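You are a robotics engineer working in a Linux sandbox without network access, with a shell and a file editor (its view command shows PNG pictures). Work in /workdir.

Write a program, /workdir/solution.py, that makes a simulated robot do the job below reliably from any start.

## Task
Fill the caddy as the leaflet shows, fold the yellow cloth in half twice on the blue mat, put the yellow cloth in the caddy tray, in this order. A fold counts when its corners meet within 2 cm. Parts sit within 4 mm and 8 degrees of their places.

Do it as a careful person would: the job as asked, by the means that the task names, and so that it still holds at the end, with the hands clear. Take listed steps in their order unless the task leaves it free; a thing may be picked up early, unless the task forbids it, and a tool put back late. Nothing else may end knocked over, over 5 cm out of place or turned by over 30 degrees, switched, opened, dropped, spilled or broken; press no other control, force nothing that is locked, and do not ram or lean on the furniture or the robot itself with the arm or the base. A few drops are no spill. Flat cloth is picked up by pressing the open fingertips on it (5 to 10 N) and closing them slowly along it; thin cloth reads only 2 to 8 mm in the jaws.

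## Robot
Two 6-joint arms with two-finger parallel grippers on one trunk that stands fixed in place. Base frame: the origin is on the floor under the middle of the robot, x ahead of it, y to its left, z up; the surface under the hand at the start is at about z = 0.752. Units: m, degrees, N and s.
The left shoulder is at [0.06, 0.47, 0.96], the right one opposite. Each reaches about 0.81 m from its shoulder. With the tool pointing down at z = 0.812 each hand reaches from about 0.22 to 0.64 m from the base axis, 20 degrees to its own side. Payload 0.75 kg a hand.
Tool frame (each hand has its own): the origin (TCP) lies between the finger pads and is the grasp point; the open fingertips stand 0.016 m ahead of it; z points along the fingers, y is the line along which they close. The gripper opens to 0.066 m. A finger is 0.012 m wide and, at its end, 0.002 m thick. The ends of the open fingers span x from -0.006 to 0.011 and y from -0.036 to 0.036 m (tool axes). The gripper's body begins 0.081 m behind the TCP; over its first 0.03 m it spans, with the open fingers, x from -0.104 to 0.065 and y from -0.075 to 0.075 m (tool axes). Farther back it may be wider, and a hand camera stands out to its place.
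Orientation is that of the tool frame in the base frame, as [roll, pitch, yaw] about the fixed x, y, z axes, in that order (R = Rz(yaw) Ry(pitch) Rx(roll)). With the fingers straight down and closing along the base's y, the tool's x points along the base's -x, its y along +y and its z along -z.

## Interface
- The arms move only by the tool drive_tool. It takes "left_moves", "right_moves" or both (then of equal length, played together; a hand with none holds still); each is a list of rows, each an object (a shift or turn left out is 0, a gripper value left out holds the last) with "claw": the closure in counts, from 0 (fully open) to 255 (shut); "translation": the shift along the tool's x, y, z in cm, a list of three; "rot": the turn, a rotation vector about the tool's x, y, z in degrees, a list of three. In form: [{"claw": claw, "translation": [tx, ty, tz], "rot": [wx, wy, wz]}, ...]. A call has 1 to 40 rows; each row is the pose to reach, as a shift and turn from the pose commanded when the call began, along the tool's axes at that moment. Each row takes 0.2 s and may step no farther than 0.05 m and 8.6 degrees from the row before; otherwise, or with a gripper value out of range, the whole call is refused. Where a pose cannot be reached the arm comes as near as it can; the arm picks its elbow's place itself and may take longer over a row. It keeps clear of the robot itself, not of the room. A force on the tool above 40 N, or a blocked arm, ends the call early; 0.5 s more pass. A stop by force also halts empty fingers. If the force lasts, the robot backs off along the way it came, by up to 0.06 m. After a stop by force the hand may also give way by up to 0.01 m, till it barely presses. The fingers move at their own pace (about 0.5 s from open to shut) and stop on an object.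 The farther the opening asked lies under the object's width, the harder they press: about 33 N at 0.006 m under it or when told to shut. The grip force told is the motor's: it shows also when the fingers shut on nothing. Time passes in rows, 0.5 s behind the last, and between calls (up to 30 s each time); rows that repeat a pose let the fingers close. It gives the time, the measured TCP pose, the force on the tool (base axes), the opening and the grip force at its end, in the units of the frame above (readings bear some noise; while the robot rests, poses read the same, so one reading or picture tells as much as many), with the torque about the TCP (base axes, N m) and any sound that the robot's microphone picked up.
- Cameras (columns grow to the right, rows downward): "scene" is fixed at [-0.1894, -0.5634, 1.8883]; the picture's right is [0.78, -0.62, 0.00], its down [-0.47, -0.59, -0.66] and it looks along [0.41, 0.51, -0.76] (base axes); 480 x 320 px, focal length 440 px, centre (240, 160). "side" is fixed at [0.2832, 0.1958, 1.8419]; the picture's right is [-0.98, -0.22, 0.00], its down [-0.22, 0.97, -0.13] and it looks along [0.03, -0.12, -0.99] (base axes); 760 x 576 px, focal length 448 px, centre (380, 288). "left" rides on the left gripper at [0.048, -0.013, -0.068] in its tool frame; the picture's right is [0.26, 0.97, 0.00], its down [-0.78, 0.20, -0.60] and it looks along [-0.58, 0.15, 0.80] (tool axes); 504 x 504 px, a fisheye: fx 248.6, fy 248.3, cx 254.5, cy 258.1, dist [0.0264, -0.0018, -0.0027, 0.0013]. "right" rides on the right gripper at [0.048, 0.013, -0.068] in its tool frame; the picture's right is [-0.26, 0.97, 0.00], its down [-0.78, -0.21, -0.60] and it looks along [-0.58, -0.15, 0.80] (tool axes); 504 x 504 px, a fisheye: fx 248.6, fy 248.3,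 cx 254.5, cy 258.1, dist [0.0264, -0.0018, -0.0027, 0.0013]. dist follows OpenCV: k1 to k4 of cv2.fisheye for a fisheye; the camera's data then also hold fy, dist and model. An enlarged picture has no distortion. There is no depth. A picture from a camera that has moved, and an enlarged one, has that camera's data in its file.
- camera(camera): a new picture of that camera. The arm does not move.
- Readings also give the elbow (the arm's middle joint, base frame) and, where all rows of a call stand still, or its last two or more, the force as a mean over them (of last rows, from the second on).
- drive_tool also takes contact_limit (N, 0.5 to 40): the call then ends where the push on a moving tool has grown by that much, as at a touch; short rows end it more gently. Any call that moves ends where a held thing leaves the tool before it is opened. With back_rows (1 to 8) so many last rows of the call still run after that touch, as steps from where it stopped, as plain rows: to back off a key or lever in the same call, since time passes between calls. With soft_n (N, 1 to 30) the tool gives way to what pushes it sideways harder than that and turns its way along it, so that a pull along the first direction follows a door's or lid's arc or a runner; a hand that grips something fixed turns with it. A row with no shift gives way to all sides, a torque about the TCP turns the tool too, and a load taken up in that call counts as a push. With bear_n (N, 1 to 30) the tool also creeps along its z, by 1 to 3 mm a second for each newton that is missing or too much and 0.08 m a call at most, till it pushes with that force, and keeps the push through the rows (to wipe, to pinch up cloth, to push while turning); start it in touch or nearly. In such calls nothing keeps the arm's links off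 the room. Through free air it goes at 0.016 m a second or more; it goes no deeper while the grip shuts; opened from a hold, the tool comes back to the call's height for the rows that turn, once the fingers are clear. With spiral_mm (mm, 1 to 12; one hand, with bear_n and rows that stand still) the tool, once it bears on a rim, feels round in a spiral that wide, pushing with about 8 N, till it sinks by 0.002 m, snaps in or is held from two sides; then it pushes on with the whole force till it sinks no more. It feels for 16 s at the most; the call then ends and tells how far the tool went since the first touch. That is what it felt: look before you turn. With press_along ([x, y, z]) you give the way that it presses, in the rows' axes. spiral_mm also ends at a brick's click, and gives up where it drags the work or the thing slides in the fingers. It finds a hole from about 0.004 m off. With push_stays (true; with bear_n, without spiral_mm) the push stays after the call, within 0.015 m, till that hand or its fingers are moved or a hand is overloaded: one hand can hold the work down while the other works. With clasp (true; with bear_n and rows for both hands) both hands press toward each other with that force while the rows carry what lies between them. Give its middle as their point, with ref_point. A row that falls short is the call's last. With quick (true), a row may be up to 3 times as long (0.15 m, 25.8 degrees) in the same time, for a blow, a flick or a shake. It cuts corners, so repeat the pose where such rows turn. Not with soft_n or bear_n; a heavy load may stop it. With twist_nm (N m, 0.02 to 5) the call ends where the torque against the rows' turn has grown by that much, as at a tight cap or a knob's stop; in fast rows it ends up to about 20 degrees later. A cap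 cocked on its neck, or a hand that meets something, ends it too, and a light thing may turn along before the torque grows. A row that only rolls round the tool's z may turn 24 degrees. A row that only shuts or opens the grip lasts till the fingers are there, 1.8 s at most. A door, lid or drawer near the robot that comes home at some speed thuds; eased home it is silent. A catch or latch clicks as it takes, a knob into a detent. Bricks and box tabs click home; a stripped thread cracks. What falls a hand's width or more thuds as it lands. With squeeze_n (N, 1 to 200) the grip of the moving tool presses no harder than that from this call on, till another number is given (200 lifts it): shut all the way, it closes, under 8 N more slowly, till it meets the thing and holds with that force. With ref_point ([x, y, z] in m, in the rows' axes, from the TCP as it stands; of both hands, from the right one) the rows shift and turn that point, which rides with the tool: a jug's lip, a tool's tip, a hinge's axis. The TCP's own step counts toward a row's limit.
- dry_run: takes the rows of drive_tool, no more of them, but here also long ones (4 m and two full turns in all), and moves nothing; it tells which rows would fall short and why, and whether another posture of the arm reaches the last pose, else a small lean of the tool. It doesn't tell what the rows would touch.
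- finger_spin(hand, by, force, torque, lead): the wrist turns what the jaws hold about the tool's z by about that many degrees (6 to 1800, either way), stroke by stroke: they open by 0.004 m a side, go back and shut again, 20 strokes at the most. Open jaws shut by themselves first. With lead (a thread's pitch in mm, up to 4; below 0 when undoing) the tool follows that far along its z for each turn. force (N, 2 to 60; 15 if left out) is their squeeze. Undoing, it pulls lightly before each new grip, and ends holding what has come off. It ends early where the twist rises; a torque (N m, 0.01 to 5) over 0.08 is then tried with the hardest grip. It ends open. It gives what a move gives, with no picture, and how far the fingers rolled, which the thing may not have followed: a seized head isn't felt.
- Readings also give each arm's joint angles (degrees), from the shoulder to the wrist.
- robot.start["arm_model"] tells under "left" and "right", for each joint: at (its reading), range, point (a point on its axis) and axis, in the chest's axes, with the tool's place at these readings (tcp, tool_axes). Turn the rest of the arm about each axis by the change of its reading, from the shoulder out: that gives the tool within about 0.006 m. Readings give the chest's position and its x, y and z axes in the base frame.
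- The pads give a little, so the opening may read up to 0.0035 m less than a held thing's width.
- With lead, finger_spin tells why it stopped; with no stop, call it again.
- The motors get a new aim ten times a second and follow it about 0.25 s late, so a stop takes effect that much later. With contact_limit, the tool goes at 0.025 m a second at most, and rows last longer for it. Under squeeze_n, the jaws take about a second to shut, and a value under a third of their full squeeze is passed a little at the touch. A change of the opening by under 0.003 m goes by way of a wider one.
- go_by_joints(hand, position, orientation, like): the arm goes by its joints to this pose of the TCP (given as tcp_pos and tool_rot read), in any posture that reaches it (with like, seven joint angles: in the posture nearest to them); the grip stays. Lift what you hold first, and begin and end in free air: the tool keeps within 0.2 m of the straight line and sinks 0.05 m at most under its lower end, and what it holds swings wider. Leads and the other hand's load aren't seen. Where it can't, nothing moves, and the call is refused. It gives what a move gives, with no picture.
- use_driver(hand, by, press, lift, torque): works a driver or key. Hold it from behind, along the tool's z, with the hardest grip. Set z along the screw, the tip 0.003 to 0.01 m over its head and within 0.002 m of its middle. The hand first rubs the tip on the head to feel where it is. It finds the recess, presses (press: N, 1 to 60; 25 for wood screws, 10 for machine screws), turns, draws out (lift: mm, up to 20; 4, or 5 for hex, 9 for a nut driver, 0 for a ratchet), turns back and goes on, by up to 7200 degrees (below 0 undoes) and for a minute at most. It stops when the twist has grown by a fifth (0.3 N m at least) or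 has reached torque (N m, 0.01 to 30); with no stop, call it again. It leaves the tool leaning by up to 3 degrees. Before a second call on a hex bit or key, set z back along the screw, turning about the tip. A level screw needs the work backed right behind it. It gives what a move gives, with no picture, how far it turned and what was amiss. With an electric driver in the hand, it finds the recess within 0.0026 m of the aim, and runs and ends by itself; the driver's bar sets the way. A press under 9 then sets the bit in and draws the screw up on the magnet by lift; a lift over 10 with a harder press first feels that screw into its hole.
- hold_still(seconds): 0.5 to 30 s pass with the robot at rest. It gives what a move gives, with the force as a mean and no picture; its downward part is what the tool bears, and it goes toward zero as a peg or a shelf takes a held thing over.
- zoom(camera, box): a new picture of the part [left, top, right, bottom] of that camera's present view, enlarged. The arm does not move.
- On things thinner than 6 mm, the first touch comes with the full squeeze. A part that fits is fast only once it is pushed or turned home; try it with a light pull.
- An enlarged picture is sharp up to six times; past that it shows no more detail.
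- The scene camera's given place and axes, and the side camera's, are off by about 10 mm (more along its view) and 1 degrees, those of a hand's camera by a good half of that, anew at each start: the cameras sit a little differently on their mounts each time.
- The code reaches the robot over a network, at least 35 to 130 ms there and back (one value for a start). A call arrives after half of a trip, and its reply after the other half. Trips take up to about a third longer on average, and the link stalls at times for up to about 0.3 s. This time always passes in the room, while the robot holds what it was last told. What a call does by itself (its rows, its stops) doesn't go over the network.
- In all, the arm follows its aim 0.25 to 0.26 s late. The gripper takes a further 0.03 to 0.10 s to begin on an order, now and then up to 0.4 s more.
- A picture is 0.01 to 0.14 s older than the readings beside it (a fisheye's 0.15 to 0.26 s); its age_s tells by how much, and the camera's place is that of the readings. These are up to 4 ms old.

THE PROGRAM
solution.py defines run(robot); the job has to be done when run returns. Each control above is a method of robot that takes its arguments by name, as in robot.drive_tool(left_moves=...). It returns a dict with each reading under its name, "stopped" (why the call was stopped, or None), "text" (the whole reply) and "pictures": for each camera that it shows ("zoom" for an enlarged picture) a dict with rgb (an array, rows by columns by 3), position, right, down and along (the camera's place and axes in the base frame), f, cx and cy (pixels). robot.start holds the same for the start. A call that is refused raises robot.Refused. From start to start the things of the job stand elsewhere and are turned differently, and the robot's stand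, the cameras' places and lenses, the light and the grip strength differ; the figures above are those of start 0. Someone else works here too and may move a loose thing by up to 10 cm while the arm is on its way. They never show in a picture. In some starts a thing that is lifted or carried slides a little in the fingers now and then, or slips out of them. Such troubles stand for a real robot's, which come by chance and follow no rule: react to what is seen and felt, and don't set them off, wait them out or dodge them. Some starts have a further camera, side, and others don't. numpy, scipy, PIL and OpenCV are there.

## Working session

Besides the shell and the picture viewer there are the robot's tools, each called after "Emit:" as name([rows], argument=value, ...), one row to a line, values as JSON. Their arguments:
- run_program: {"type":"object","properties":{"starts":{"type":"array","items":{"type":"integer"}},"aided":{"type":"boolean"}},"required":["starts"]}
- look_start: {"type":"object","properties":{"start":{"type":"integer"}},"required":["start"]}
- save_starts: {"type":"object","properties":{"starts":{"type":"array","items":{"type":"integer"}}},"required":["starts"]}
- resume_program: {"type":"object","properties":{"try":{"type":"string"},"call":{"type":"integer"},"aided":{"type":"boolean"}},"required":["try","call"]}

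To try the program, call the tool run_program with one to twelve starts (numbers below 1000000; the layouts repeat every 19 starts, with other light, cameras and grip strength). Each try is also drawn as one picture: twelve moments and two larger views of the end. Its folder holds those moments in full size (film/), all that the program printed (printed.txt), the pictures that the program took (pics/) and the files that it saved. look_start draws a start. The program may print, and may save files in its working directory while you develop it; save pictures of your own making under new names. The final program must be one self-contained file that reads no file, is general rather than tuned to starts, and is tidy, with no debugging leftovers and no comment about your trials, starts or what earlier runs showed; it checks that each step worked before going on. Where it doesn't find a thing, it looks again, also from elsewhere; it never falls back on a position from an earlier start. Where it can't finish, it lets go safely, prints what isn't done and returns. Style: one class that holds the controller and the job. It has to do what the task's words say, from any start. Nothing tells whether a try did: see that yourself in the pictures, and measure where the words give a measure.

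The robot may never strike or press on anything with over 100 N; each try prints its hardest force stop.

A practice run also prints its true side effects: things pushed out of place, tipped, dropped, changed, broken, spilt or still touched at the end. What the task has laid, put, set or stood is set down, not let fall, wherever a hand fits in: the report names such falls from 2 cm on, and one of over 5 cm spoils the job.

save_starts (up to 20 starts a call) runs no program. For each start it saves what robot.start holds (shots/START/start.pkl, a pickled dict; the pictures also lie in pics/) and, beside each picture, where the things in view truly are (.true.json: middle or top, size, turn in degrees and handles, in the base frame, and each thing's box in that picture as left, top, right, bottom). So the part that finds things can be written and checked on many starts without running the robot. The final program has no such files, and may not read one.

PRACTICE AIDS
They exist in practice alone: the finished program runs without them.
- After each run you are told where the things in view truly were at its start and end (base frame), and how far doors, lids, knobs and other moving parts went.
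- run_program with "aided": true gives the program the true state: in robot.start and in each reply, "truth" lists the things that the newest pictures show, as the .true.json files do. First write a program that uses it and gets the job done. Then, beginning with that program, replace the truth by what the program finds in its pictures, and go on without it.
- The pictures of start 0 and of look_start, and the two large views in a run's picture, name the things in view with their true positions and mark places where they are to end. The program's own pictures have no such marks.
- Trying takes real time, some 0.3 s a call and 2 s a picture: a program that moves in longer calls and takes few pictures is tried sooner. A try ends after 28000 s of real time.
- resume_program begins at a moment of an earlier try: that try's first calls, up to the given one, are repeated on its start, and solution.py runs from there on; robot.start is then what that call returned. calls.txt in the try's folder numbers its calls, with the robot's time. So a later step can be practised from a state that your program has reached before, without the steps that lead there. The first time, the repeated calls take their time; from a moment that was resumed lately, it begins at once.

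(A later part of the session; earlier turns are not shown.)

View /workdir/v/a.png

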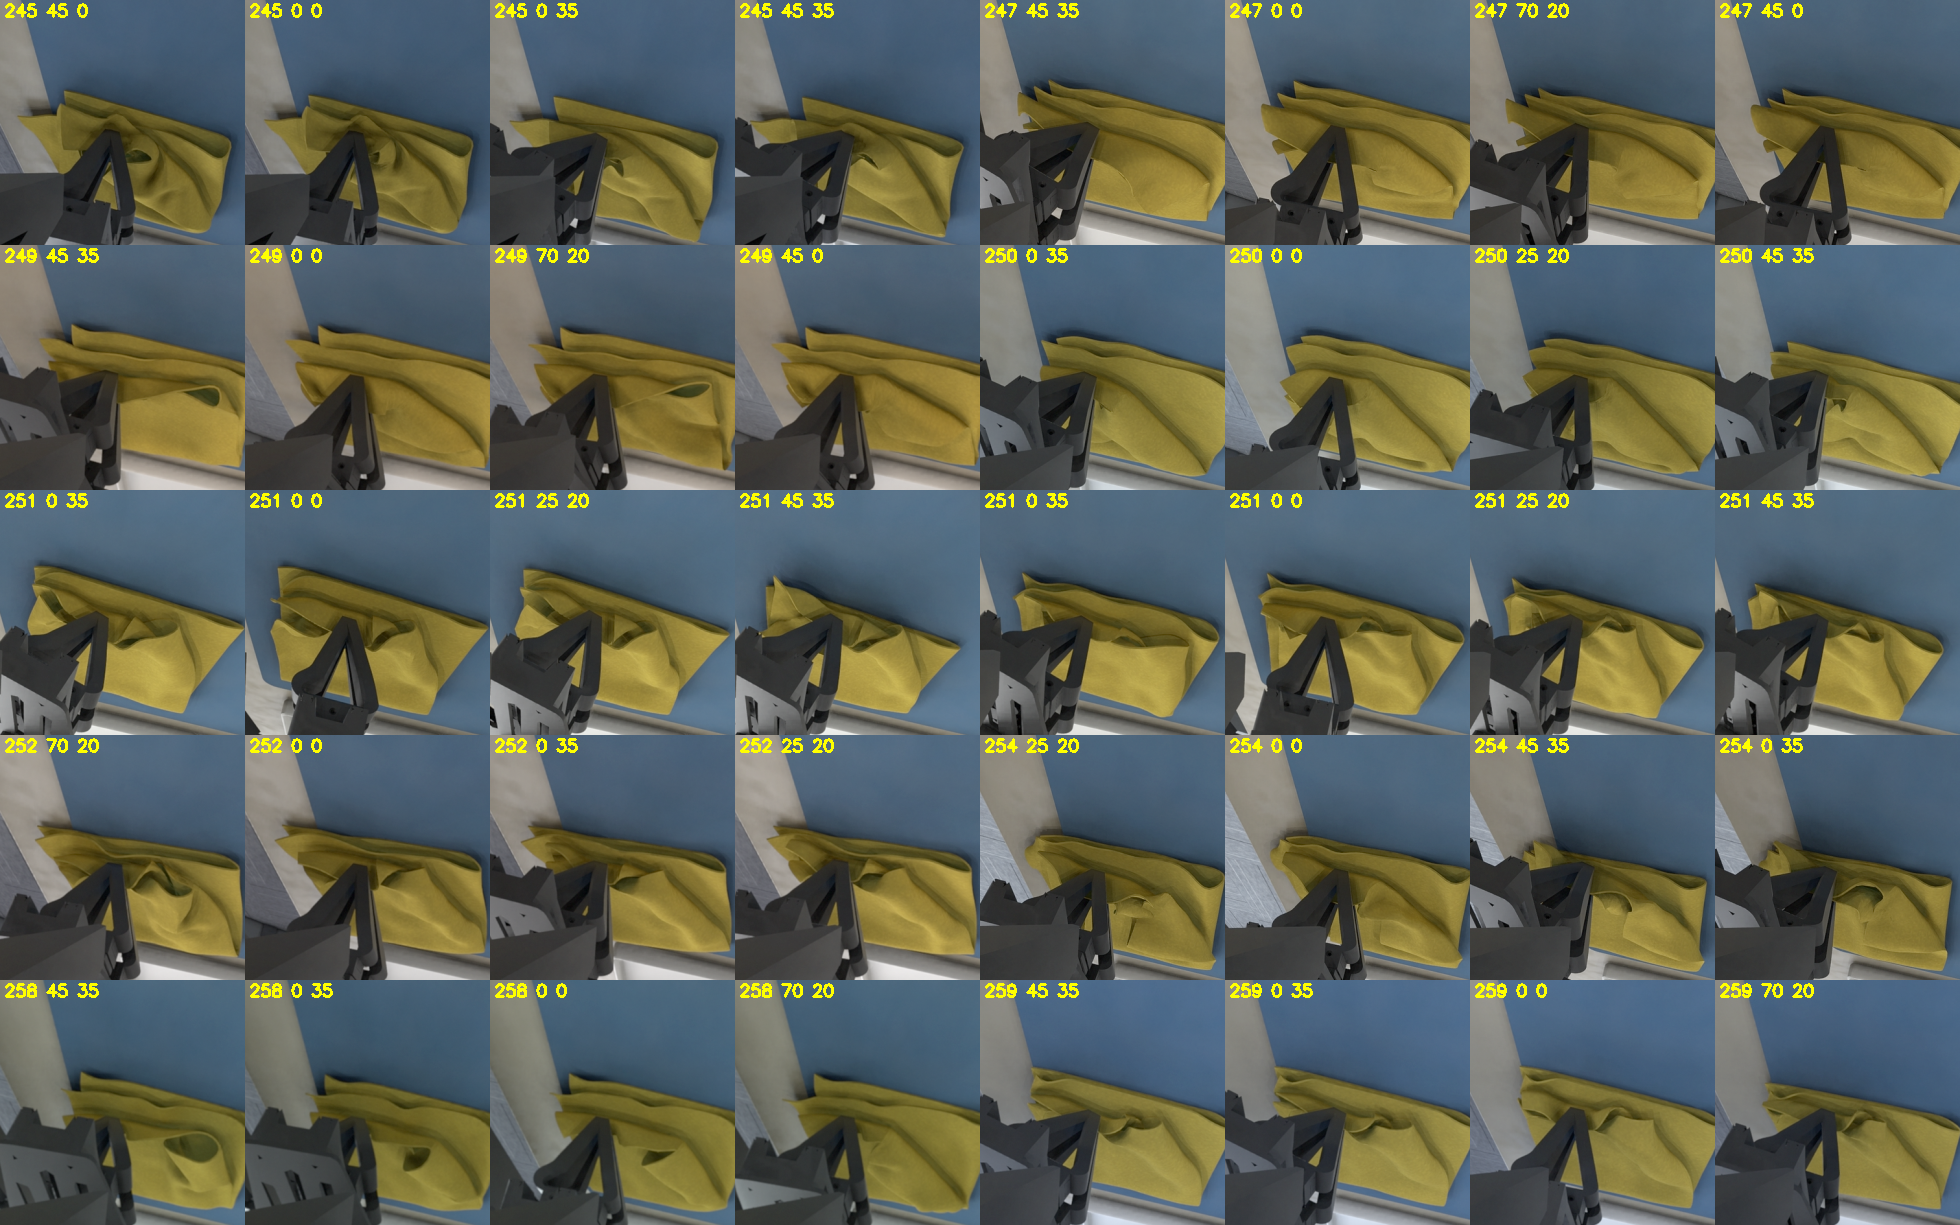

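```bash
cd /workdir && wc -l src/*.py && cat src/i_fold.py && cat dev/e36.py
```

```text
   38 src/a_head.py
  224 src/b_geo.py
  306 src/c_shapes.py
  315 src/d_arm.py
   57 src/e_setup.py
  155 src/f_cloth.py
  377 src/g_items.py
  146 src/h_spread.py
  217 src/i_fold.py
   20 src/z_run.py
 1855 total

    # Folding the cloth

    def near_ends(self, picture, rim, attempt):
        """The places of two tips on the cloth's near side, one for each hand, after bringing them within reach; or None."""
        ends = [rim[np.argmax(rim @ along(way))] for way in (150, -150)]
        if rim[:, 0].min() < -0.21:
            self.poor_rounds = 2
        if self.poor_rounds < 2 and self.reach("right", ends[1]) > 0.62 and self.reach("left", ends[1]) < 0.6:
            self.draw_out(ends[1], along(-125), self.near_right())
            picture, rim = self.find_cloth()
            ends = [rim[np.argmax(rim @ along(way))] for way in (150, -150)]
        if self.poor_rounds < 2 and ends[0][1] - ends[1][1] > 0.12 and max(map(self.reach, HANDS, ends)) < 0.62:
            return ends
        self.poor_rounds = 0
        return self.spread(picture, rim, attempt)

    def take_ends(self, ends):
        """Take one tip of the cloth into each hand, the left one making room for the right; gives the tips as they lay."""
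        left = self.take_tip("left", ends[0], along(140), -135)
        apart = self.tip("left")[:2] - ends[1]
        if left and np.linalg.norm(apart) < 0.235:
            self.carry({"left": [(at(ends[1] + 0.245 * unit(apart), 0.81), -140)]}, pace=0.02, rest=1)
        right = left and self.take_tip("right", ends[1], along(-140), 135)
        if not right:
            raise RuntimeError("a corner of the cloth could not be taken")
        return left, right

    def fold_once(self, ends):
        """Draw the cloth out flat by two tips and, if all four corners are flat, fold it; tells if it came to that."""
        self.poor_rounds += 1
        held = self.take_ends(ends)
        span = self.stretch(FOLD_Y, CORNER_SPAN)
        self.trail(FOLD_Y, span, 0.28, 0.1)
        self.carry(self.pair(FOLD_Y, span, (0.055, 0.857, 100), (0.01, 0.862, 110)), pace=0.02, rest=2)
        tips = [tip_near(self.look(hand), np.array([-0.14, FOLD_Y + SIDE[hand] * CLOTH_SIDE / 2]), along(135 * SIDE[hand]), 0.2)
                for hand in HANDS]
        self.trailing = held, tips
        astray = max(flaw(tips), *(abs(tip.xy[0] + 0.145) / 0.035 for tip in tips))
        if astray < 1.8:
            self.poor_rounds, self.good_rounds = 0, self.good_rounds + 1
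        if max(flaw(held), astray) > min(0.8 + 0.15 * self.good_rounds, 2):
            self.lay_down(FOLD_Y, span)
            return False
        self.lay_on(held, tips)
        return True

    def lay_on(self, held, tips):
        """Lay the two held corners on the two that lie on the mat."""
        turn = heading(tips[0].xy - tips[1].xy) - 90
        inward = {hand: along(turn - 45 * SIDE[hand]) for hand in HANDS}
        allowance = 0.006 * along(turn) + 0.004 * along(turn + 90)
        goals = {hand: (at(tip.xy + allowance + corner.tab * inward[hand], MAT_TOP + 0.008), turn - 135 * SIDE[hand])
                 for hand, corner, tip in zip(HANDS, held, tips)}
        self.carry({hand: [(goal + at(back * along(turn), height), yaw + SIDE[hand] * short) for back, height, short in (
            (0.07, 0.06, 10), (0.025, 0.022, 0), (0, 0, 0))] for hand, (goal, yaw) in goals.items()}, pace=0.018, rest=1)
        self.settle({hand: self.tip_pose(hand, *goal) for hand, goal in goals.items()}, 0.0015)
        self.release({hand: -0.025 * way for hand, way in inward.items()}, 0.022, -0.002)
        self.lowest, self.ledge = [tip.xy - 0.004 * inward[hand] for hand, tip in zip(HANDS, tips)], np.zeros(2)
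        self.cloth_at = (tips[0].xy + tips[1].xy) / 2 + CLOTH_SIDE / 4 * along(turn)

    def look_at_layers(self, hand, corner, outs, layers):
        """Look closely at a corner of the folded cloth, whose sides face two ways; gives what layer_corners does."""
        middle = corner - 0.018 * outs.sum(0)
        self.look_at(hand, middle, 0.18, 0)
        picture = self.close_up(hand, at(middle, MAT_TOP), 0.07)
        corner = tip_near(picture, corner, outs.sum(0), 0.05).xy
        return layer_corners(picture, corner, outs, ground(corner, self.caddy) + 0.002 * layers)

    def even_corner(self, hand, corner, outs, layers, lowest, short, within, press=False):
        """Slide the top layer until it ends a little short of the lowest one at a corner; gives how far apart the layers end."""
        self.make_room(hand)
        for strokes in range(4):
            outer, top, askew = self.look_at_layers(hand, corner, outs, layers)
            if lowest is None:
                lowest = outer - self.ledge @ outs
            elif np.linalg.norm(outer - lowest) > 0.035:
                return np.inf
            elif strokes == 0:
                # The lowest layer's corner, seen before the fold, may now be hidden under the others.
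                lowest = outer - np.maximum(outs @ (outer - lowest), 0) * ((outs @ (outer - top) < 0.002) | (layers > 2)) @ outs
            shift = lowest - np.asarray(short) @ outs - top
            if np.linalg.norm(shift) > 0.045:
                return np.inf
            if strokes == 3 or np.linalg.norm(shift) < within and (strokes or not press):
                break
            self.stroke(hand, top, -unit(outs.sum(0)), shift, layers)
        self.ledge = np.maximum(outs @ (outer - lowest), 0) * press
        return max(np.linalg.norm(top - lowest) + 0.003, np.linalg.norm(outer - top), np.linalg.norm(outer - lowest), askew * 0.8 * press)

    def in_tray(self, corners):
        middle, yaw = self.tray()
        return np.abs((corners - middle) @ along([yaw, yaw + 90])).max() < 0.1

    def folded(self, picture, rim, folds):
        """The cloth's four corners if it lies as a rectangle folded once or twice whose layers can be evened, else None."""
        corners = four_corners(rim)
        sides = np.linalg.norm(corners - np.roll(corners, -1, 0), axis=1)
        self.measured = sides, misshape(rim, corners)
        if np.abs(sides - CLOTH_SIDE / np.tile([folds, 2], 2)).max() > 0.03 or misshape(rim, corners) > 0.025:
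            return None
        near = heading(corners[0] - corners[1]) + 90
        left, right, far = (along([near + first, near + second]).T for first, second in ((0, -90), (0, 90), (180, -90)))
        if folds == 1:
            neat = (self.even_corner("left", corners[0], left, 2, self.lowest[0], (0, -0.002), 0.008) < 0.016
                    and self.even_corner("right", corners[1], right, 2, self.lowest[1], (0, 0.003), 0.006) < 0.016)
            return corners if neat else None
        picture, z = self.close_up(picture["camera"], at(rim.mean(0), MAT_TOP), 0.11), ground(rim.mean(0), self.caddy) + 0.005
        if creased(picture, corners, z):
            return None
        hand, apart = HANDS[int(corners[0, 1] < -0.1)], np.linalg.norm(np.subtract(*layer_corners(picture, corners[3], far, z)[:2]))
        self.measured = sides, apart
        if hand == "left" and apart > 0.012:
            apart = self.even_corner(hand, corners[3], far, 4, corners[3], (0, 0), 0.008)
        short = 0.004 * (self.lowest is None)
        neat = apart < 0.021 and self.even_corner(hand, corners[0], left, 4, self.lowest, (short, short), 0.007, True) < self.neat
        return corners if neat else None

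    def take_side(self, ends, layers, way, bite):
        """Scoop up the right side of the folded cloth some way from its near end; gives its heading and the spot, or None."""
        self.make_room("right")
        yaw, picture = heading(ends[1] - ends[0]), self.look_at("right", ends.mean(0), 0.2, 0)
        near, far = (tip_near(picture, xy, along(yaw - turn), 0.06).xy for xy, turn in zip(ends, (135, 45)))
        yaw = heading(far - near)
        spot, out = near + way * along(yaw), along(yaw - 90)
        rim = (cloth_outline(picture) - spot) @ np.array([along(yaw), out]).T
        spot = spot + out * rim[(np.abs(rim) < [0.008, 0.03]).all(1), 1].max(initial=-0.01)
        return (yaw, spot) if self.scoop("right", spot, -out, yaw, bite, layers) else None

    def turning_pose(self, point, yaw, share):
        """The right hand's pose in the second fold, twisted and leaned over so that the free far corner falls forward."""
        yaw += self.twist * share
        for roll in range(int(self.roll * (0.5 + share / 2)), 0, -3):
            for pitch in np.radians(range(22)):
                axes = rot([0, -pitch, 0]) @ frame(yaw, roll, -90)
                if np.linalg.norm(point - (WRIST_BEHIND + TIP_AHEAD) * axes[:, 2] - self.shoulder("right")) < WRIST_REACH + 0.008:
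                    return point - TIP_AHEAD * axes[:, 2], axes
        return self.tip_pose("right", point, yaw)

    def lay_over(self, end, onward, yaw):
        path = [self.turning_pose(end + at(-short * onward, height), yaw, share) for short, height, share in (
            (0.125, 0.105, 1), (0.07, 0.062, 0.7), (0.025, 0.022, 0.2), (0, 0, 0))]
        self.carry_poses({"right": path}, pace=0.025, rest=1)
        self.settle({"right": path[-1]}, 0.002, 2)
        return path

    def fold_again(self, corners):
        """Draw the strip by its right end till the left one is within reach, and lay the one on the other; tells if it did."""
        way, bite = self.grips[self.regrips % len(self.grips)]
        self.regrips += 1
        grip = self.take_side(corners[1:3], 2, way, bite)
        if not grip or not 0.00195 < self.gap("right") < 0.0065:
            self.follow({"right": [raised(self.pose("right"), -0.01)]}, pace=0.008)
            self.release({"right": np.array([0, -0.03])}, 0.024, 0)
            return False
        (first, spot), yaw, tab = grip, self.yaw("right"), bite - 0.008
        pull = np.array([0, -0.013 - corners[0, 1]])
        start = at(spot + (bite - self.slip) * along(first + 90), MAT_TOP)
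        self.carry_poses({"right": [self.turning_pose(start + at(shift, height), yaw, share) for shift, height, share in (
            (0.15 * pull, 0.06, 0.5), (pull + [0, 0.046], 0.1, 1))]}, pace=0.02, rest=1)
        ends = corners[[0, 3]] + pull
        picture = self.look_at("left", ends.mean(0) + [0, 0.03], 0.2, 0)
        near, far = (tip_near(picture, xy, along(first + turn), 0.06).xy for xy, turn in zip(ends, (135, 45)))
        self.park("left")
        last = heading(far - near)
        onward = along(last + 90)
        self.lay_over(at(near + (way - 0.003) * along(last) - tab * onward, MAT_TOP + 0.012), onward, yaw + last - first)
        self.release({"right": (tab + 0.014) * onward}, 0.024, 0.003)
        self.cloth_at, self.lowest = (near + far) / 2 - CLOTH_SIDE / 4 * onward, near + 0.002 * along(last + 135)
        return True

    def tray(self):
        """The middle of the tray's floor and the caddy's heading."""
        origin, axes = self.caddy
        return origin[:2] + axes[:2, :2] @ TRAY_MIDDLE, heading(axes[:, 0])

    def stow(self, corners):
        """Take the folded cloth by its closed side and draw it over the tray's rim onto its floor."""
        self.locate_caddy()
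        self.lowest, bite = None, self.stow_bite
        grip = self.take_side(corners[1:3], 4, CLOTH_SIDE / 4, bite)
        if not grip:
            return
        start, axes, (middle, last) = self.tip("right"), self.pose("right")[1], self.tray()
        first, tab, onward = grip[0], bite - 0.008 - self.slip, along(last - 90)
        way = [(at(start[:2] + 0.005 * along(first - 90), 0.79), axes)]
        way += [(at(middle + ahead * onward, z), rot(UP * np.radians(last - first)) @ axes) for ahead, z in (
            (-0.125, 0.805), (-0.06, 0.805), (0, 0.795), (0.07 - tab, 0.78), (0.08 - tab, 0.768))
                if ahead > min((start[:2] - middle) @ onward, 0.01)]
        self.carry_poses({"right": [self.leaned("right", *step) for step in way]}, pace=0.015, rest=1)
        self.release({"right": (tab + 0.008) * onward}, 0.024, 0.007)
        self.cloth_at = middle

    def fold_and_stow(self):
        """Work on the cloth step by step, each chosen by a new look at it, until it lies folded twice in the tray."""
        folds = self.poor_rounds = self.good_rounds = self.regrips = 0
        for attempt in range(self.attempts):
            try:
                picture, rim = self.find_cloth(0.3 if folds else 0.38)
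                corners = self.folded(picture, rim, folds) if folds else None
                if corners is None and folds:
                    folds = self.regrips = 0
                    self.fetch(picture, rim, attempt)
                elif corners is None:
                    ends = self.near_ends(picture, rim, attempt)
                    folds = int(bool(ends) and self.fold_once(ends))
                elif folds == 1:
                    folds += self.fold_again(corners)
                elif not self.in_tray(corners):
                    self.stow(corners)
                else:
                    return
            except (RuntimeError, self.robot.Refused) as trouble:
                print(trouble)
                self.poor_rounds += 1
                self.put_cloth_down()
        raise RuntimeError("the cloth does not lie folded twice in the tray")

import re
def print(*a): say('ERR',*[str(x)[:200] for x in a])
CaddyJob.attempts=24;CaddyJob.step={1:0.002,2:0.002,4:0.004};CaddyJob.slip=0;CaddyJob.slips=[];CaddyJob.order=None;CaddyJob.neat=0.016
traced('scoop',lambda j,r,h,xy,u,*a:(r,mm(xy).round().tolist(),round(heading(u)),'tilt',int(np.degrees(np.arccos(-j.pose(h)[1][2,2]))),j.gap(h),j.now[h+'_gripper_force'],'slip',mm(j.slips).round().astype(int).tolist(),a[1:]))
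traced('stretch',lambda j,r,*a:(int(mm(r)),int(mm(j.span()))));traced('hanging_length',lambda j,r,*a:int(mm(r)))
traced('fold_once',lambda j,r,*a:(r,[(mm(t.xy).round().astype(int).tolist(),int(t.angle)) for t in j.trailing[1]],'held',[int(t.angle) for t in j.trailing[0]],[round(float(flaw(t)),1) for t in j.trailing]))
traced('folded',lambda j,r,*a:(r is not None,mm(j.measured[0]).round().tolist(),float(mm(j.measured[1]))))
traced('fetch');traced('even_corner',lambda j,r,*a:int(mm(min(r,0.999))));traced('stroke',lambda j,r,h,c,u,s,l:mm(s).round().astype(int).tolist())
def rel(j,tag,fresh=False):
    if fresh and j.truth: C=np.array(j.truth['yellow cloth']['own_corners'])-j.origin()
    elif fresh: return
    else: C=cl(j,tag=tag)
    if j.order is None or C is None: return
    C=C[j.order];f=lambda v:'(%d,%d,%d)'%tuple(mm(v).round())
    if abs(C[0,1]-C[3,1])>0.15: say('REL',tag,'L',f(C[1]-C[0]),'R',f(C[2]-C[3]))
    else: say('REL',tag,*[f(c-C[0]) for c in C[1:]],'max',int(mm(np.linalg.norm(C[:,None]-C,axis=-1).max())))
    return C
def after(name,fn):
    base=getattr(Dbg,name)
    def f(j,*a,**k):
        r=base(j,*a,**k);fn(j,tag=name);return r
    setattr(Dbg,name,f)
for n in('draw_out','spread','fold_once','put_cloth_down'): after(n,cl)
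for n in('fold_again','stow'): after(n,rel)
_lo=Dbg.lay_on
def lo(j,*a):
    C=cl(j,tag='_lay')
    if C is not None:
        k=np.argsort(C[:,2]);b=k[:2][np.argsort(-C[k[:2],1])];t=k[2:][np.argsort(-C[k[2:],1])];j.order=[b[0],t[0],t[1],b[1]]
    _lo(j,*a)
Dbg.lay_on=lo
def peek(j,tag):
    j.close_up('right',j.tip('right'),0.085);say('%6.1f peek %s -> 0 p%d'%(j.now['time_s'],tag,len(j.pics)-1))
_re=Dbg.release
def re_(j,*a,**k):
    if traceback.extract_stack()[-2].name in('fold_again','stow'): peek(j,'end');rel(j,'_held',True)
    _re(j,*a,**k)
Dbg.release=re_
_ll=Dbg.look_at_layers
def ll(j,hand,corner,outs,layers):
    r=_ll(j,hand,corner,outs,layers);n=len(j.pics)-1;tag='one' if layers==2 else 'raw';j.pics[n]['corners']=rel(j,tag,True)
    say('%6.1f shots %s -> 0 p%d'%(j.now['time_s'],tag,n));say('SEEN',hand[0],mm(outs@(r[0]-r[1])).round().astype(int).tolist(),int(mm(r[2])));return r
Dbg.look_at_layers=ll
_fo=Dbg.folded
def fo(j,picture,rim,folds):
    j.close_up(j.pics[-1]['camera'],at(rim.mean(0),MAT_TOP),0.2/folds+0.01);say('%6.1f peek whole%d -> 0 p%d'%(j.now['time_s'],folds,len(j.pics)-1))
    return _fo(j,picture,rim,folds)
Dbg.folded=fo
_ts=Dbg.take_side
def ts(j,ends,layers,*a):
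    r=_ts(j,ends,layers,*a);peek(j,'grip%d'%layers);rel(j,'_grip',True);return r
Dbg.take_side=ts
_la=Dbg.look_at
def la(j,*a):
    return _la(j,*a)
Dbg.look_at=la
STARTS=[245,246,247,249,250,251,252,253,254,256,258,259]
TRIALS=[(45,0),(45,35),(0,35),(70,20),(25,20),(0,0)]
def variants(j):
    m=re.search(r'start(\d+)',os.getcwd());n=int(m.group(1));k=STARTS.index(n) if n in STARTS else n%12
    w=[0.036,0.047][k%2];j.grips=[(w,0.027),(w+0.005,0.029),(w-0.005,0.031)];j.lead=0.006;j.step={1:0.002,2:0.002,4:[0.004,0.0055][k//3%2]};j.inset=0.012;j.stow_bite=[0.018,0.021][(k+k//2+k//4)%2]
    j.trials=[TRIALS[i] for i in [(0,5,2,1),(1,5,3,0),(2,5,4,1),(3,5,2,4),(4,5,1,2),(1,2,5,3)][k//2]];j.twist,j.roll=j.trials[0]
    say('VARIANT',n,os.getcwd(),'two',w,*j.trials,'four',j.stow_bite,j.step[4])
_lv=Dbg.lay_over
def lv(j,end,onward,yaw):
    back=j.tip('right');j.move('left',np.array([-0.08,0.17,0.91]),frame(-90,42),rest=1)
    for k,(j.twist,j.roll) in enumerate(j.trials):
        if k: j.carry_poses({'right':path[-2::-1]+[j.turning_pose(back,yaw,1)]},pace=0.025,rest=2)
        path=_lv(j,end,onward,yaw);j.close_up('left',end+[0.02,-0.02,0],0.11);n=len(j.pics)-1
        say('%6.1f peek trial -> 0 p%d'%(j.now['time_s'],n),'TRIAL',j.twist,j.roll,mm(j.pose('right')[1][:,2]).round());j.pics[n]['label']='%d %d'%(j.twist,j.roll);j.pics[n]['end']=end;rel(j,'_trial',True)
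    j.twist,j.roll=j.trials[0];j.park('left')
Dbg.lay_over=lv
def experiment(j):
    if not j.placed:
        j.get_ready();j.fill_caddy();j.park(*HANDS);j.checkpoint('filled');j.dump();os.rename('log.pkl','items.pkl');del j.pics[:]
    variants(j);cl(j,tag='start');j.fold_and_stow();j.park(*HANDS);rel(j,'end')
    if j.now['time_s']-j.t0<340:
        j.fetch(*j.find_cloth(),0);j.fold_and_stow();rel(j,'end')
_fc=Dbg.find_cloth
def fc(j,*a):
    j.t0=getattr(j,'t0',j.now['time_s'])
    if j.now['time_s']-j.t0>(640 if a and a[0]<0.35 else 480): raise TimeoutError
    return _fc(j,*a)
Dbg.find_cloth=fc
```

```bash
cd /workdir && cat src/f_cloth.py src/z_run.py
```

```text
    # Handling cloth

    def tip(self, hand):
        position, axes = self.pose(hand)
        return position + TIP_AHEAD * axes[:, 2]

    def yaw(self, hand):
        return wrap(heading(self.pose(hand)[1][:, 1]) - 90)

    def leaned(self, hand, point, axes):
        """The tool pose with the fingertips at a point, leaning from some axes no more than the reach needs."""
        for tilt in np.radians(range(85)):
            tilted = rot(tilt * at(along(self.outward(hand, point) - 90), 0)) @ axes
            if np.linalg.norm(point - (WRIST_BEHIND + TIP_AHEAD) * tilted[:, 2] - self.shoulder(hand)) < WRIST_REACH + 0.008:
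                return point - TIP_AHEAD * tilted[:, 2], tilted
        raise RuntimeError(f"the {hand} hand cannot reach {np.round(point, 3)}")

    def tip_pose(self, hand, point, yaw):
        return self.leaned(hand, point, frame(yaw))

    def within_reach(self, hand, pose):
        """A pose, drawn level towards the shoulder as far as the arm's length demands."""
        wrist = pose[0] - WRIST_BEHIND * pose[1][:, 2] - self.shoulder(hand)
        excess = np.linalg.norm(wrist[:2]) - np.sqrt(0.592 ** 2 - wrist[2] ** 2)
        return pose[0] - at(unit(wrist[:2]) * max(excess, 0), 0), pose[1]

    def follow_apart(self, paths, **options):
        """Follow way points unless they would bring the hands together."""
        poses = self.spaced(paths, 0.02)
        count = len(next(iter(poses.values())))
        least = min(hands_apart(*map(self.pose, HANDS)) - 0.002, 0.003)
        if any(hands_apart(*both) < least for both in zip(*[poses.get(hand, [self.pose(hand)] * count) for hand in HANDS])):
            raise RuntimeError("the hands would meet")
        return self.follow(paths, **options)

    def travel(self, hand, pose, clear=0.895, **options):
        """Go to a pose by way of a height that is clear of what stands on the table."""
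        position, axes = self.pose(hand)
        way = [self.within_reach(hand, (at(p, clear), r)) for p, r in ((position, axes), pose) if p[2] < clear - 0.005]
        if np.linalg.norm((position - pose[0])[:2]) < 0.04:
            way = []
        if not self.follow_apart({hand: way + [pose]}, **options):
            raise RuntimeError(f"the {hand} hand was held up")

    def look_at(self, hand, xy, height, yaw=None):
        """A picture of a spot on the table from an open hand, its camera at some height."""
        yaw = self.outward(hand, xy) if yaw is None else yaw
        for tilt in range(0, 60, 2):
            axes = frame(yaw, tilt, self.outward(hand, xy))
            sight = axes @ SIGHT
            position = at(xy, MAT_TOP) - sight * height / -sight[2] - axes @ self.arm[hand].eye
            if np.linalg.norm(position - WRIST_BEHIND * axes[:, 2] - self.shoulder(hand)) < WRIST_REACH:
                break
        self.travel(hand, (position, axes), rest=2, gap=FULL_GAP)
        return self.look(hand)

    def holds(self, hand):
        return GRIP_GAP + 0.0006 < self.gap(hand) < 0.012

    def scoop_poses(self, hand, pin, inward, yaw, gaps, layers):
        """Tool poses at several openings with one fingertip over a point and the other a step lower, on the ground before it."""
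        rolls = np.arctan2(self.step[layers], np.maximum(gaps, 0.038 if layers == 1 else 0.026))
        points, yaw = self.obstacles(None), yaw + wrap(heading(inward) + 90 - yaw, 180)
        toward = yaw + 180 * (abs(wrap(yaw - self.outward(hand, pin))) > 90)
        for tilt in range(25):
            poses = []
            for gap, roll in zip(gaps, rolls):
                axes = rot(roll * at(along(heading(inward) - 90), 0)) @ frame(yaw, tilt, toward)
                poses.append((pin + gap / 2 * at(-inward * np.cos(roll), np.sin(roll)) - TIP_AHEAD * axes[:, 2], axes))
            if all(np.linalg.norm(pose[0] - WRIST_BEHIND * pose[1][:, 2] - self.shoulder(hand)) < WRIST_REACH + 0.007
                   and hand_distance(points, pose, gap) > 0.001 for pose, gap in zip(poses, gaps)):
                return poses
        return None

    def fingertips(self, hand, inward):
        """The places of the outer and the inner fingertip."""
        half = self.pose(hand)[1][:, 1] * (self.gap(hand) / 2 + 0.001)
        return self.tip(hand) + np.outer([-1, 1], half * np.sign(half[:2] @ inward))

    def scoop(self, hand, rim, inward, yaw, inside=0.024, layers=1):
        """Pin the cloth with one fingertip and slide the other against its rim; tells if it is held."""
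        gaps = np.maximum((inside + 0.01) * np.r_[np.linspace(1, 0, 9), 0, 0], GRIP_GAP)
        for slant in (0, 15, -15, 30, -30, 40, -40):
            way = along(heading(inward) + slant)
            pin = at(rim + (inward + way) / 2 * inside, ground(rim, self.caddy))
            poses = self.scoop_poses(hand, pin, way, yaw, gaps, layers)
            if poses:
                break
        else:
            return False
        above = raised(poses[0], 0.025)
        self.travel(hand, above, gap=gaps[0], rest=1)
        self.settle({hand: above}, 0.002)
        # On several layers the hand leads inward, so that the soft arm does not let the pin drag the top one.
        force, lead, stages = (7, 0, 1) if layers == 1 else (6, self.lead, 6)
        self.drive({hand: self.joint_path(hand, [raised(poses[0], lift) for lift in (0.018, 0.011, 0.007, 0.004, 0.001, 0.001)])},
                   pushes=[0, 0, 0, 0, force / 2, force])
        self.slips = []
        for rows in np.array_split(np.arange(len(gaps)), stages):
            self.drive({hand: self.joint_path(hand, [(poses[k][0] + at(lead * way, 0.001), poses[k][1]) for k in rows])},
                       gaps[rows], force + 0.3 * (rows % 2))
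            self.slip = (pin - self.fingertips(hand, way)[1])[:2] @ way
            lead = np.clip(lead + 0.7 * self.slip, 0, 0.02)
            self.slips.append(self.slip)
        self.follow({hand: [raised(self.pose(hand), 0.015)]}, pace=0.008, gap=GRIP_GAP, rest=1)
        return self.holds(hand)

    def carry(self, ways, **options):
        """Take the fingertips that hold the cloth through way points, each a position and a yaw."""
        self.carry_poses({hand: [self.tip_pose(hand, np.asarray(point, float), yaw) for point, yaw in way]
                          for hand, way in ways.items()}, **options)

    def carry_poses(self, paths, **options):
        if not self.follow_apart(paths, **options) or not all(self.holds(hand) for hand in paths):
            raise RuntimeError("the cloth slipped or caught")

    def release(self, sweeps, gap=0.028, rise=0.002):
        """Open some hands, sweep each level by some way, which wipes the cloth's tab flat, and lift them."""
        self.jaws(sweeps, gap, 2)
        self.follow({hand: [self.leaned(hand, self.tip(hand) + at(share * sweep * np.ones(2), height), self.pose(hand)[1])
                            for share, height in ((0.3, rise), (1, rise), (1, 0.06))] for hand, sweep in sweeps.items()}, pace=0.015)

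    def stroke(self, hand, corner, inward, shift, layers):
        """Press a corner of the folded cloth flat with the fingertips and slide its top layer over the others."""
        yaw, top = self.outward(hand, corner), ground(corner, self.caddy) + 0.001 * layers
        yaw += wrap(heading(inward) + 90 - yaw, 180)
        # Pushed inward from its very corner, the layer would buckle.
        spot = corner + inward * (self.inset if shift @ inward < 0.003 else 0.04)
        way = [self.tip_pose(hand, at(spot + inside * inward, top + height), yaw) for inside, height in (
            (0.018, 0.032), (0.018, 0.02), (0.013, 0.013), (0.007, 0.008), (0.002, 0.004), (0, 0), (0, 0), (0, 0))]
        self.travel(hand, way[0], gap=0.01, rest=1)
        self.drive({hand: self.joint_path(hand, way[1:])}, pushes=[0, 0, 0, 0, 2, 4, 4])
        goal = aim = self.tip(hand)[:2] + shift
        for _ in range(3):
            if (goal - self.tip(hand)[:2]) @ unit(shift) < 0.002:
                break
            way = [self.tip_pose(hand, at(xy, top), yaw) for xy in np.linspace(self.tip(hand)[:2], aim, 5)[1:]]
            self.drive({hand: self.joint_path(hand, way)}, pushes=[4] * 4)
            aim = aim + goal - self.tip(hand)[:2]
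        self.follow({hand: [raised(self.pose(hand), 0.04)]}, pace=0.015)

    def put_cloth_down(self):
        """Let go of the cloth, laying it on the mat if it is in the air, and take the hands back."""
        for hand in sorted(HANDS, key=self.holds):
            point = self.tip(hand)
            if self.holds(hand) and not self.holds(HANDS[hand == "left"]) and (point[2] > 0.8 or point[1] < -MAT_HALF):
                high, self.cloth_at = max(point[2], 0.95), np.array([-0.06, 0.03 * SIDE[hand]])
                with suppress(RuntimeError):
                    self.follow({hand: [self.tip_pose(hand, spot, self.yaw(hand)) for spot in (
                        at(point, high), at(self.cloth_at - [0.04, 0], high), at(self.cloth_at, 0.785))]})
            with suppress(RuntimeError):
                if self.gap(hand) < 0.012:
                    self.release({hand: 0})
            self.park(hand)

    # The whole job

    def work(self):
        """Do the steps in their order, end with the hands clear, and print what is not done."""
        steps = [("getting ready", self.get_ready), ("filling the caddy", self.fill_caddy),
                 ("folding the cloth and putting it in the tray", self.fold_and_stow)]
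        while steps:
            try:
                steps[0][1]()
            except (RuntimeError, self.robot.Refused) as trouble:
                print(f"{trouble}; not done: {', '.join(name for name, _ in steps)}")
                break
            del steps[0]
        with suppress(RuntimeError, self.robot.Refused):
            self.put_cloth_down()


def run(robot):
    CaddyJob(robot).work()
```

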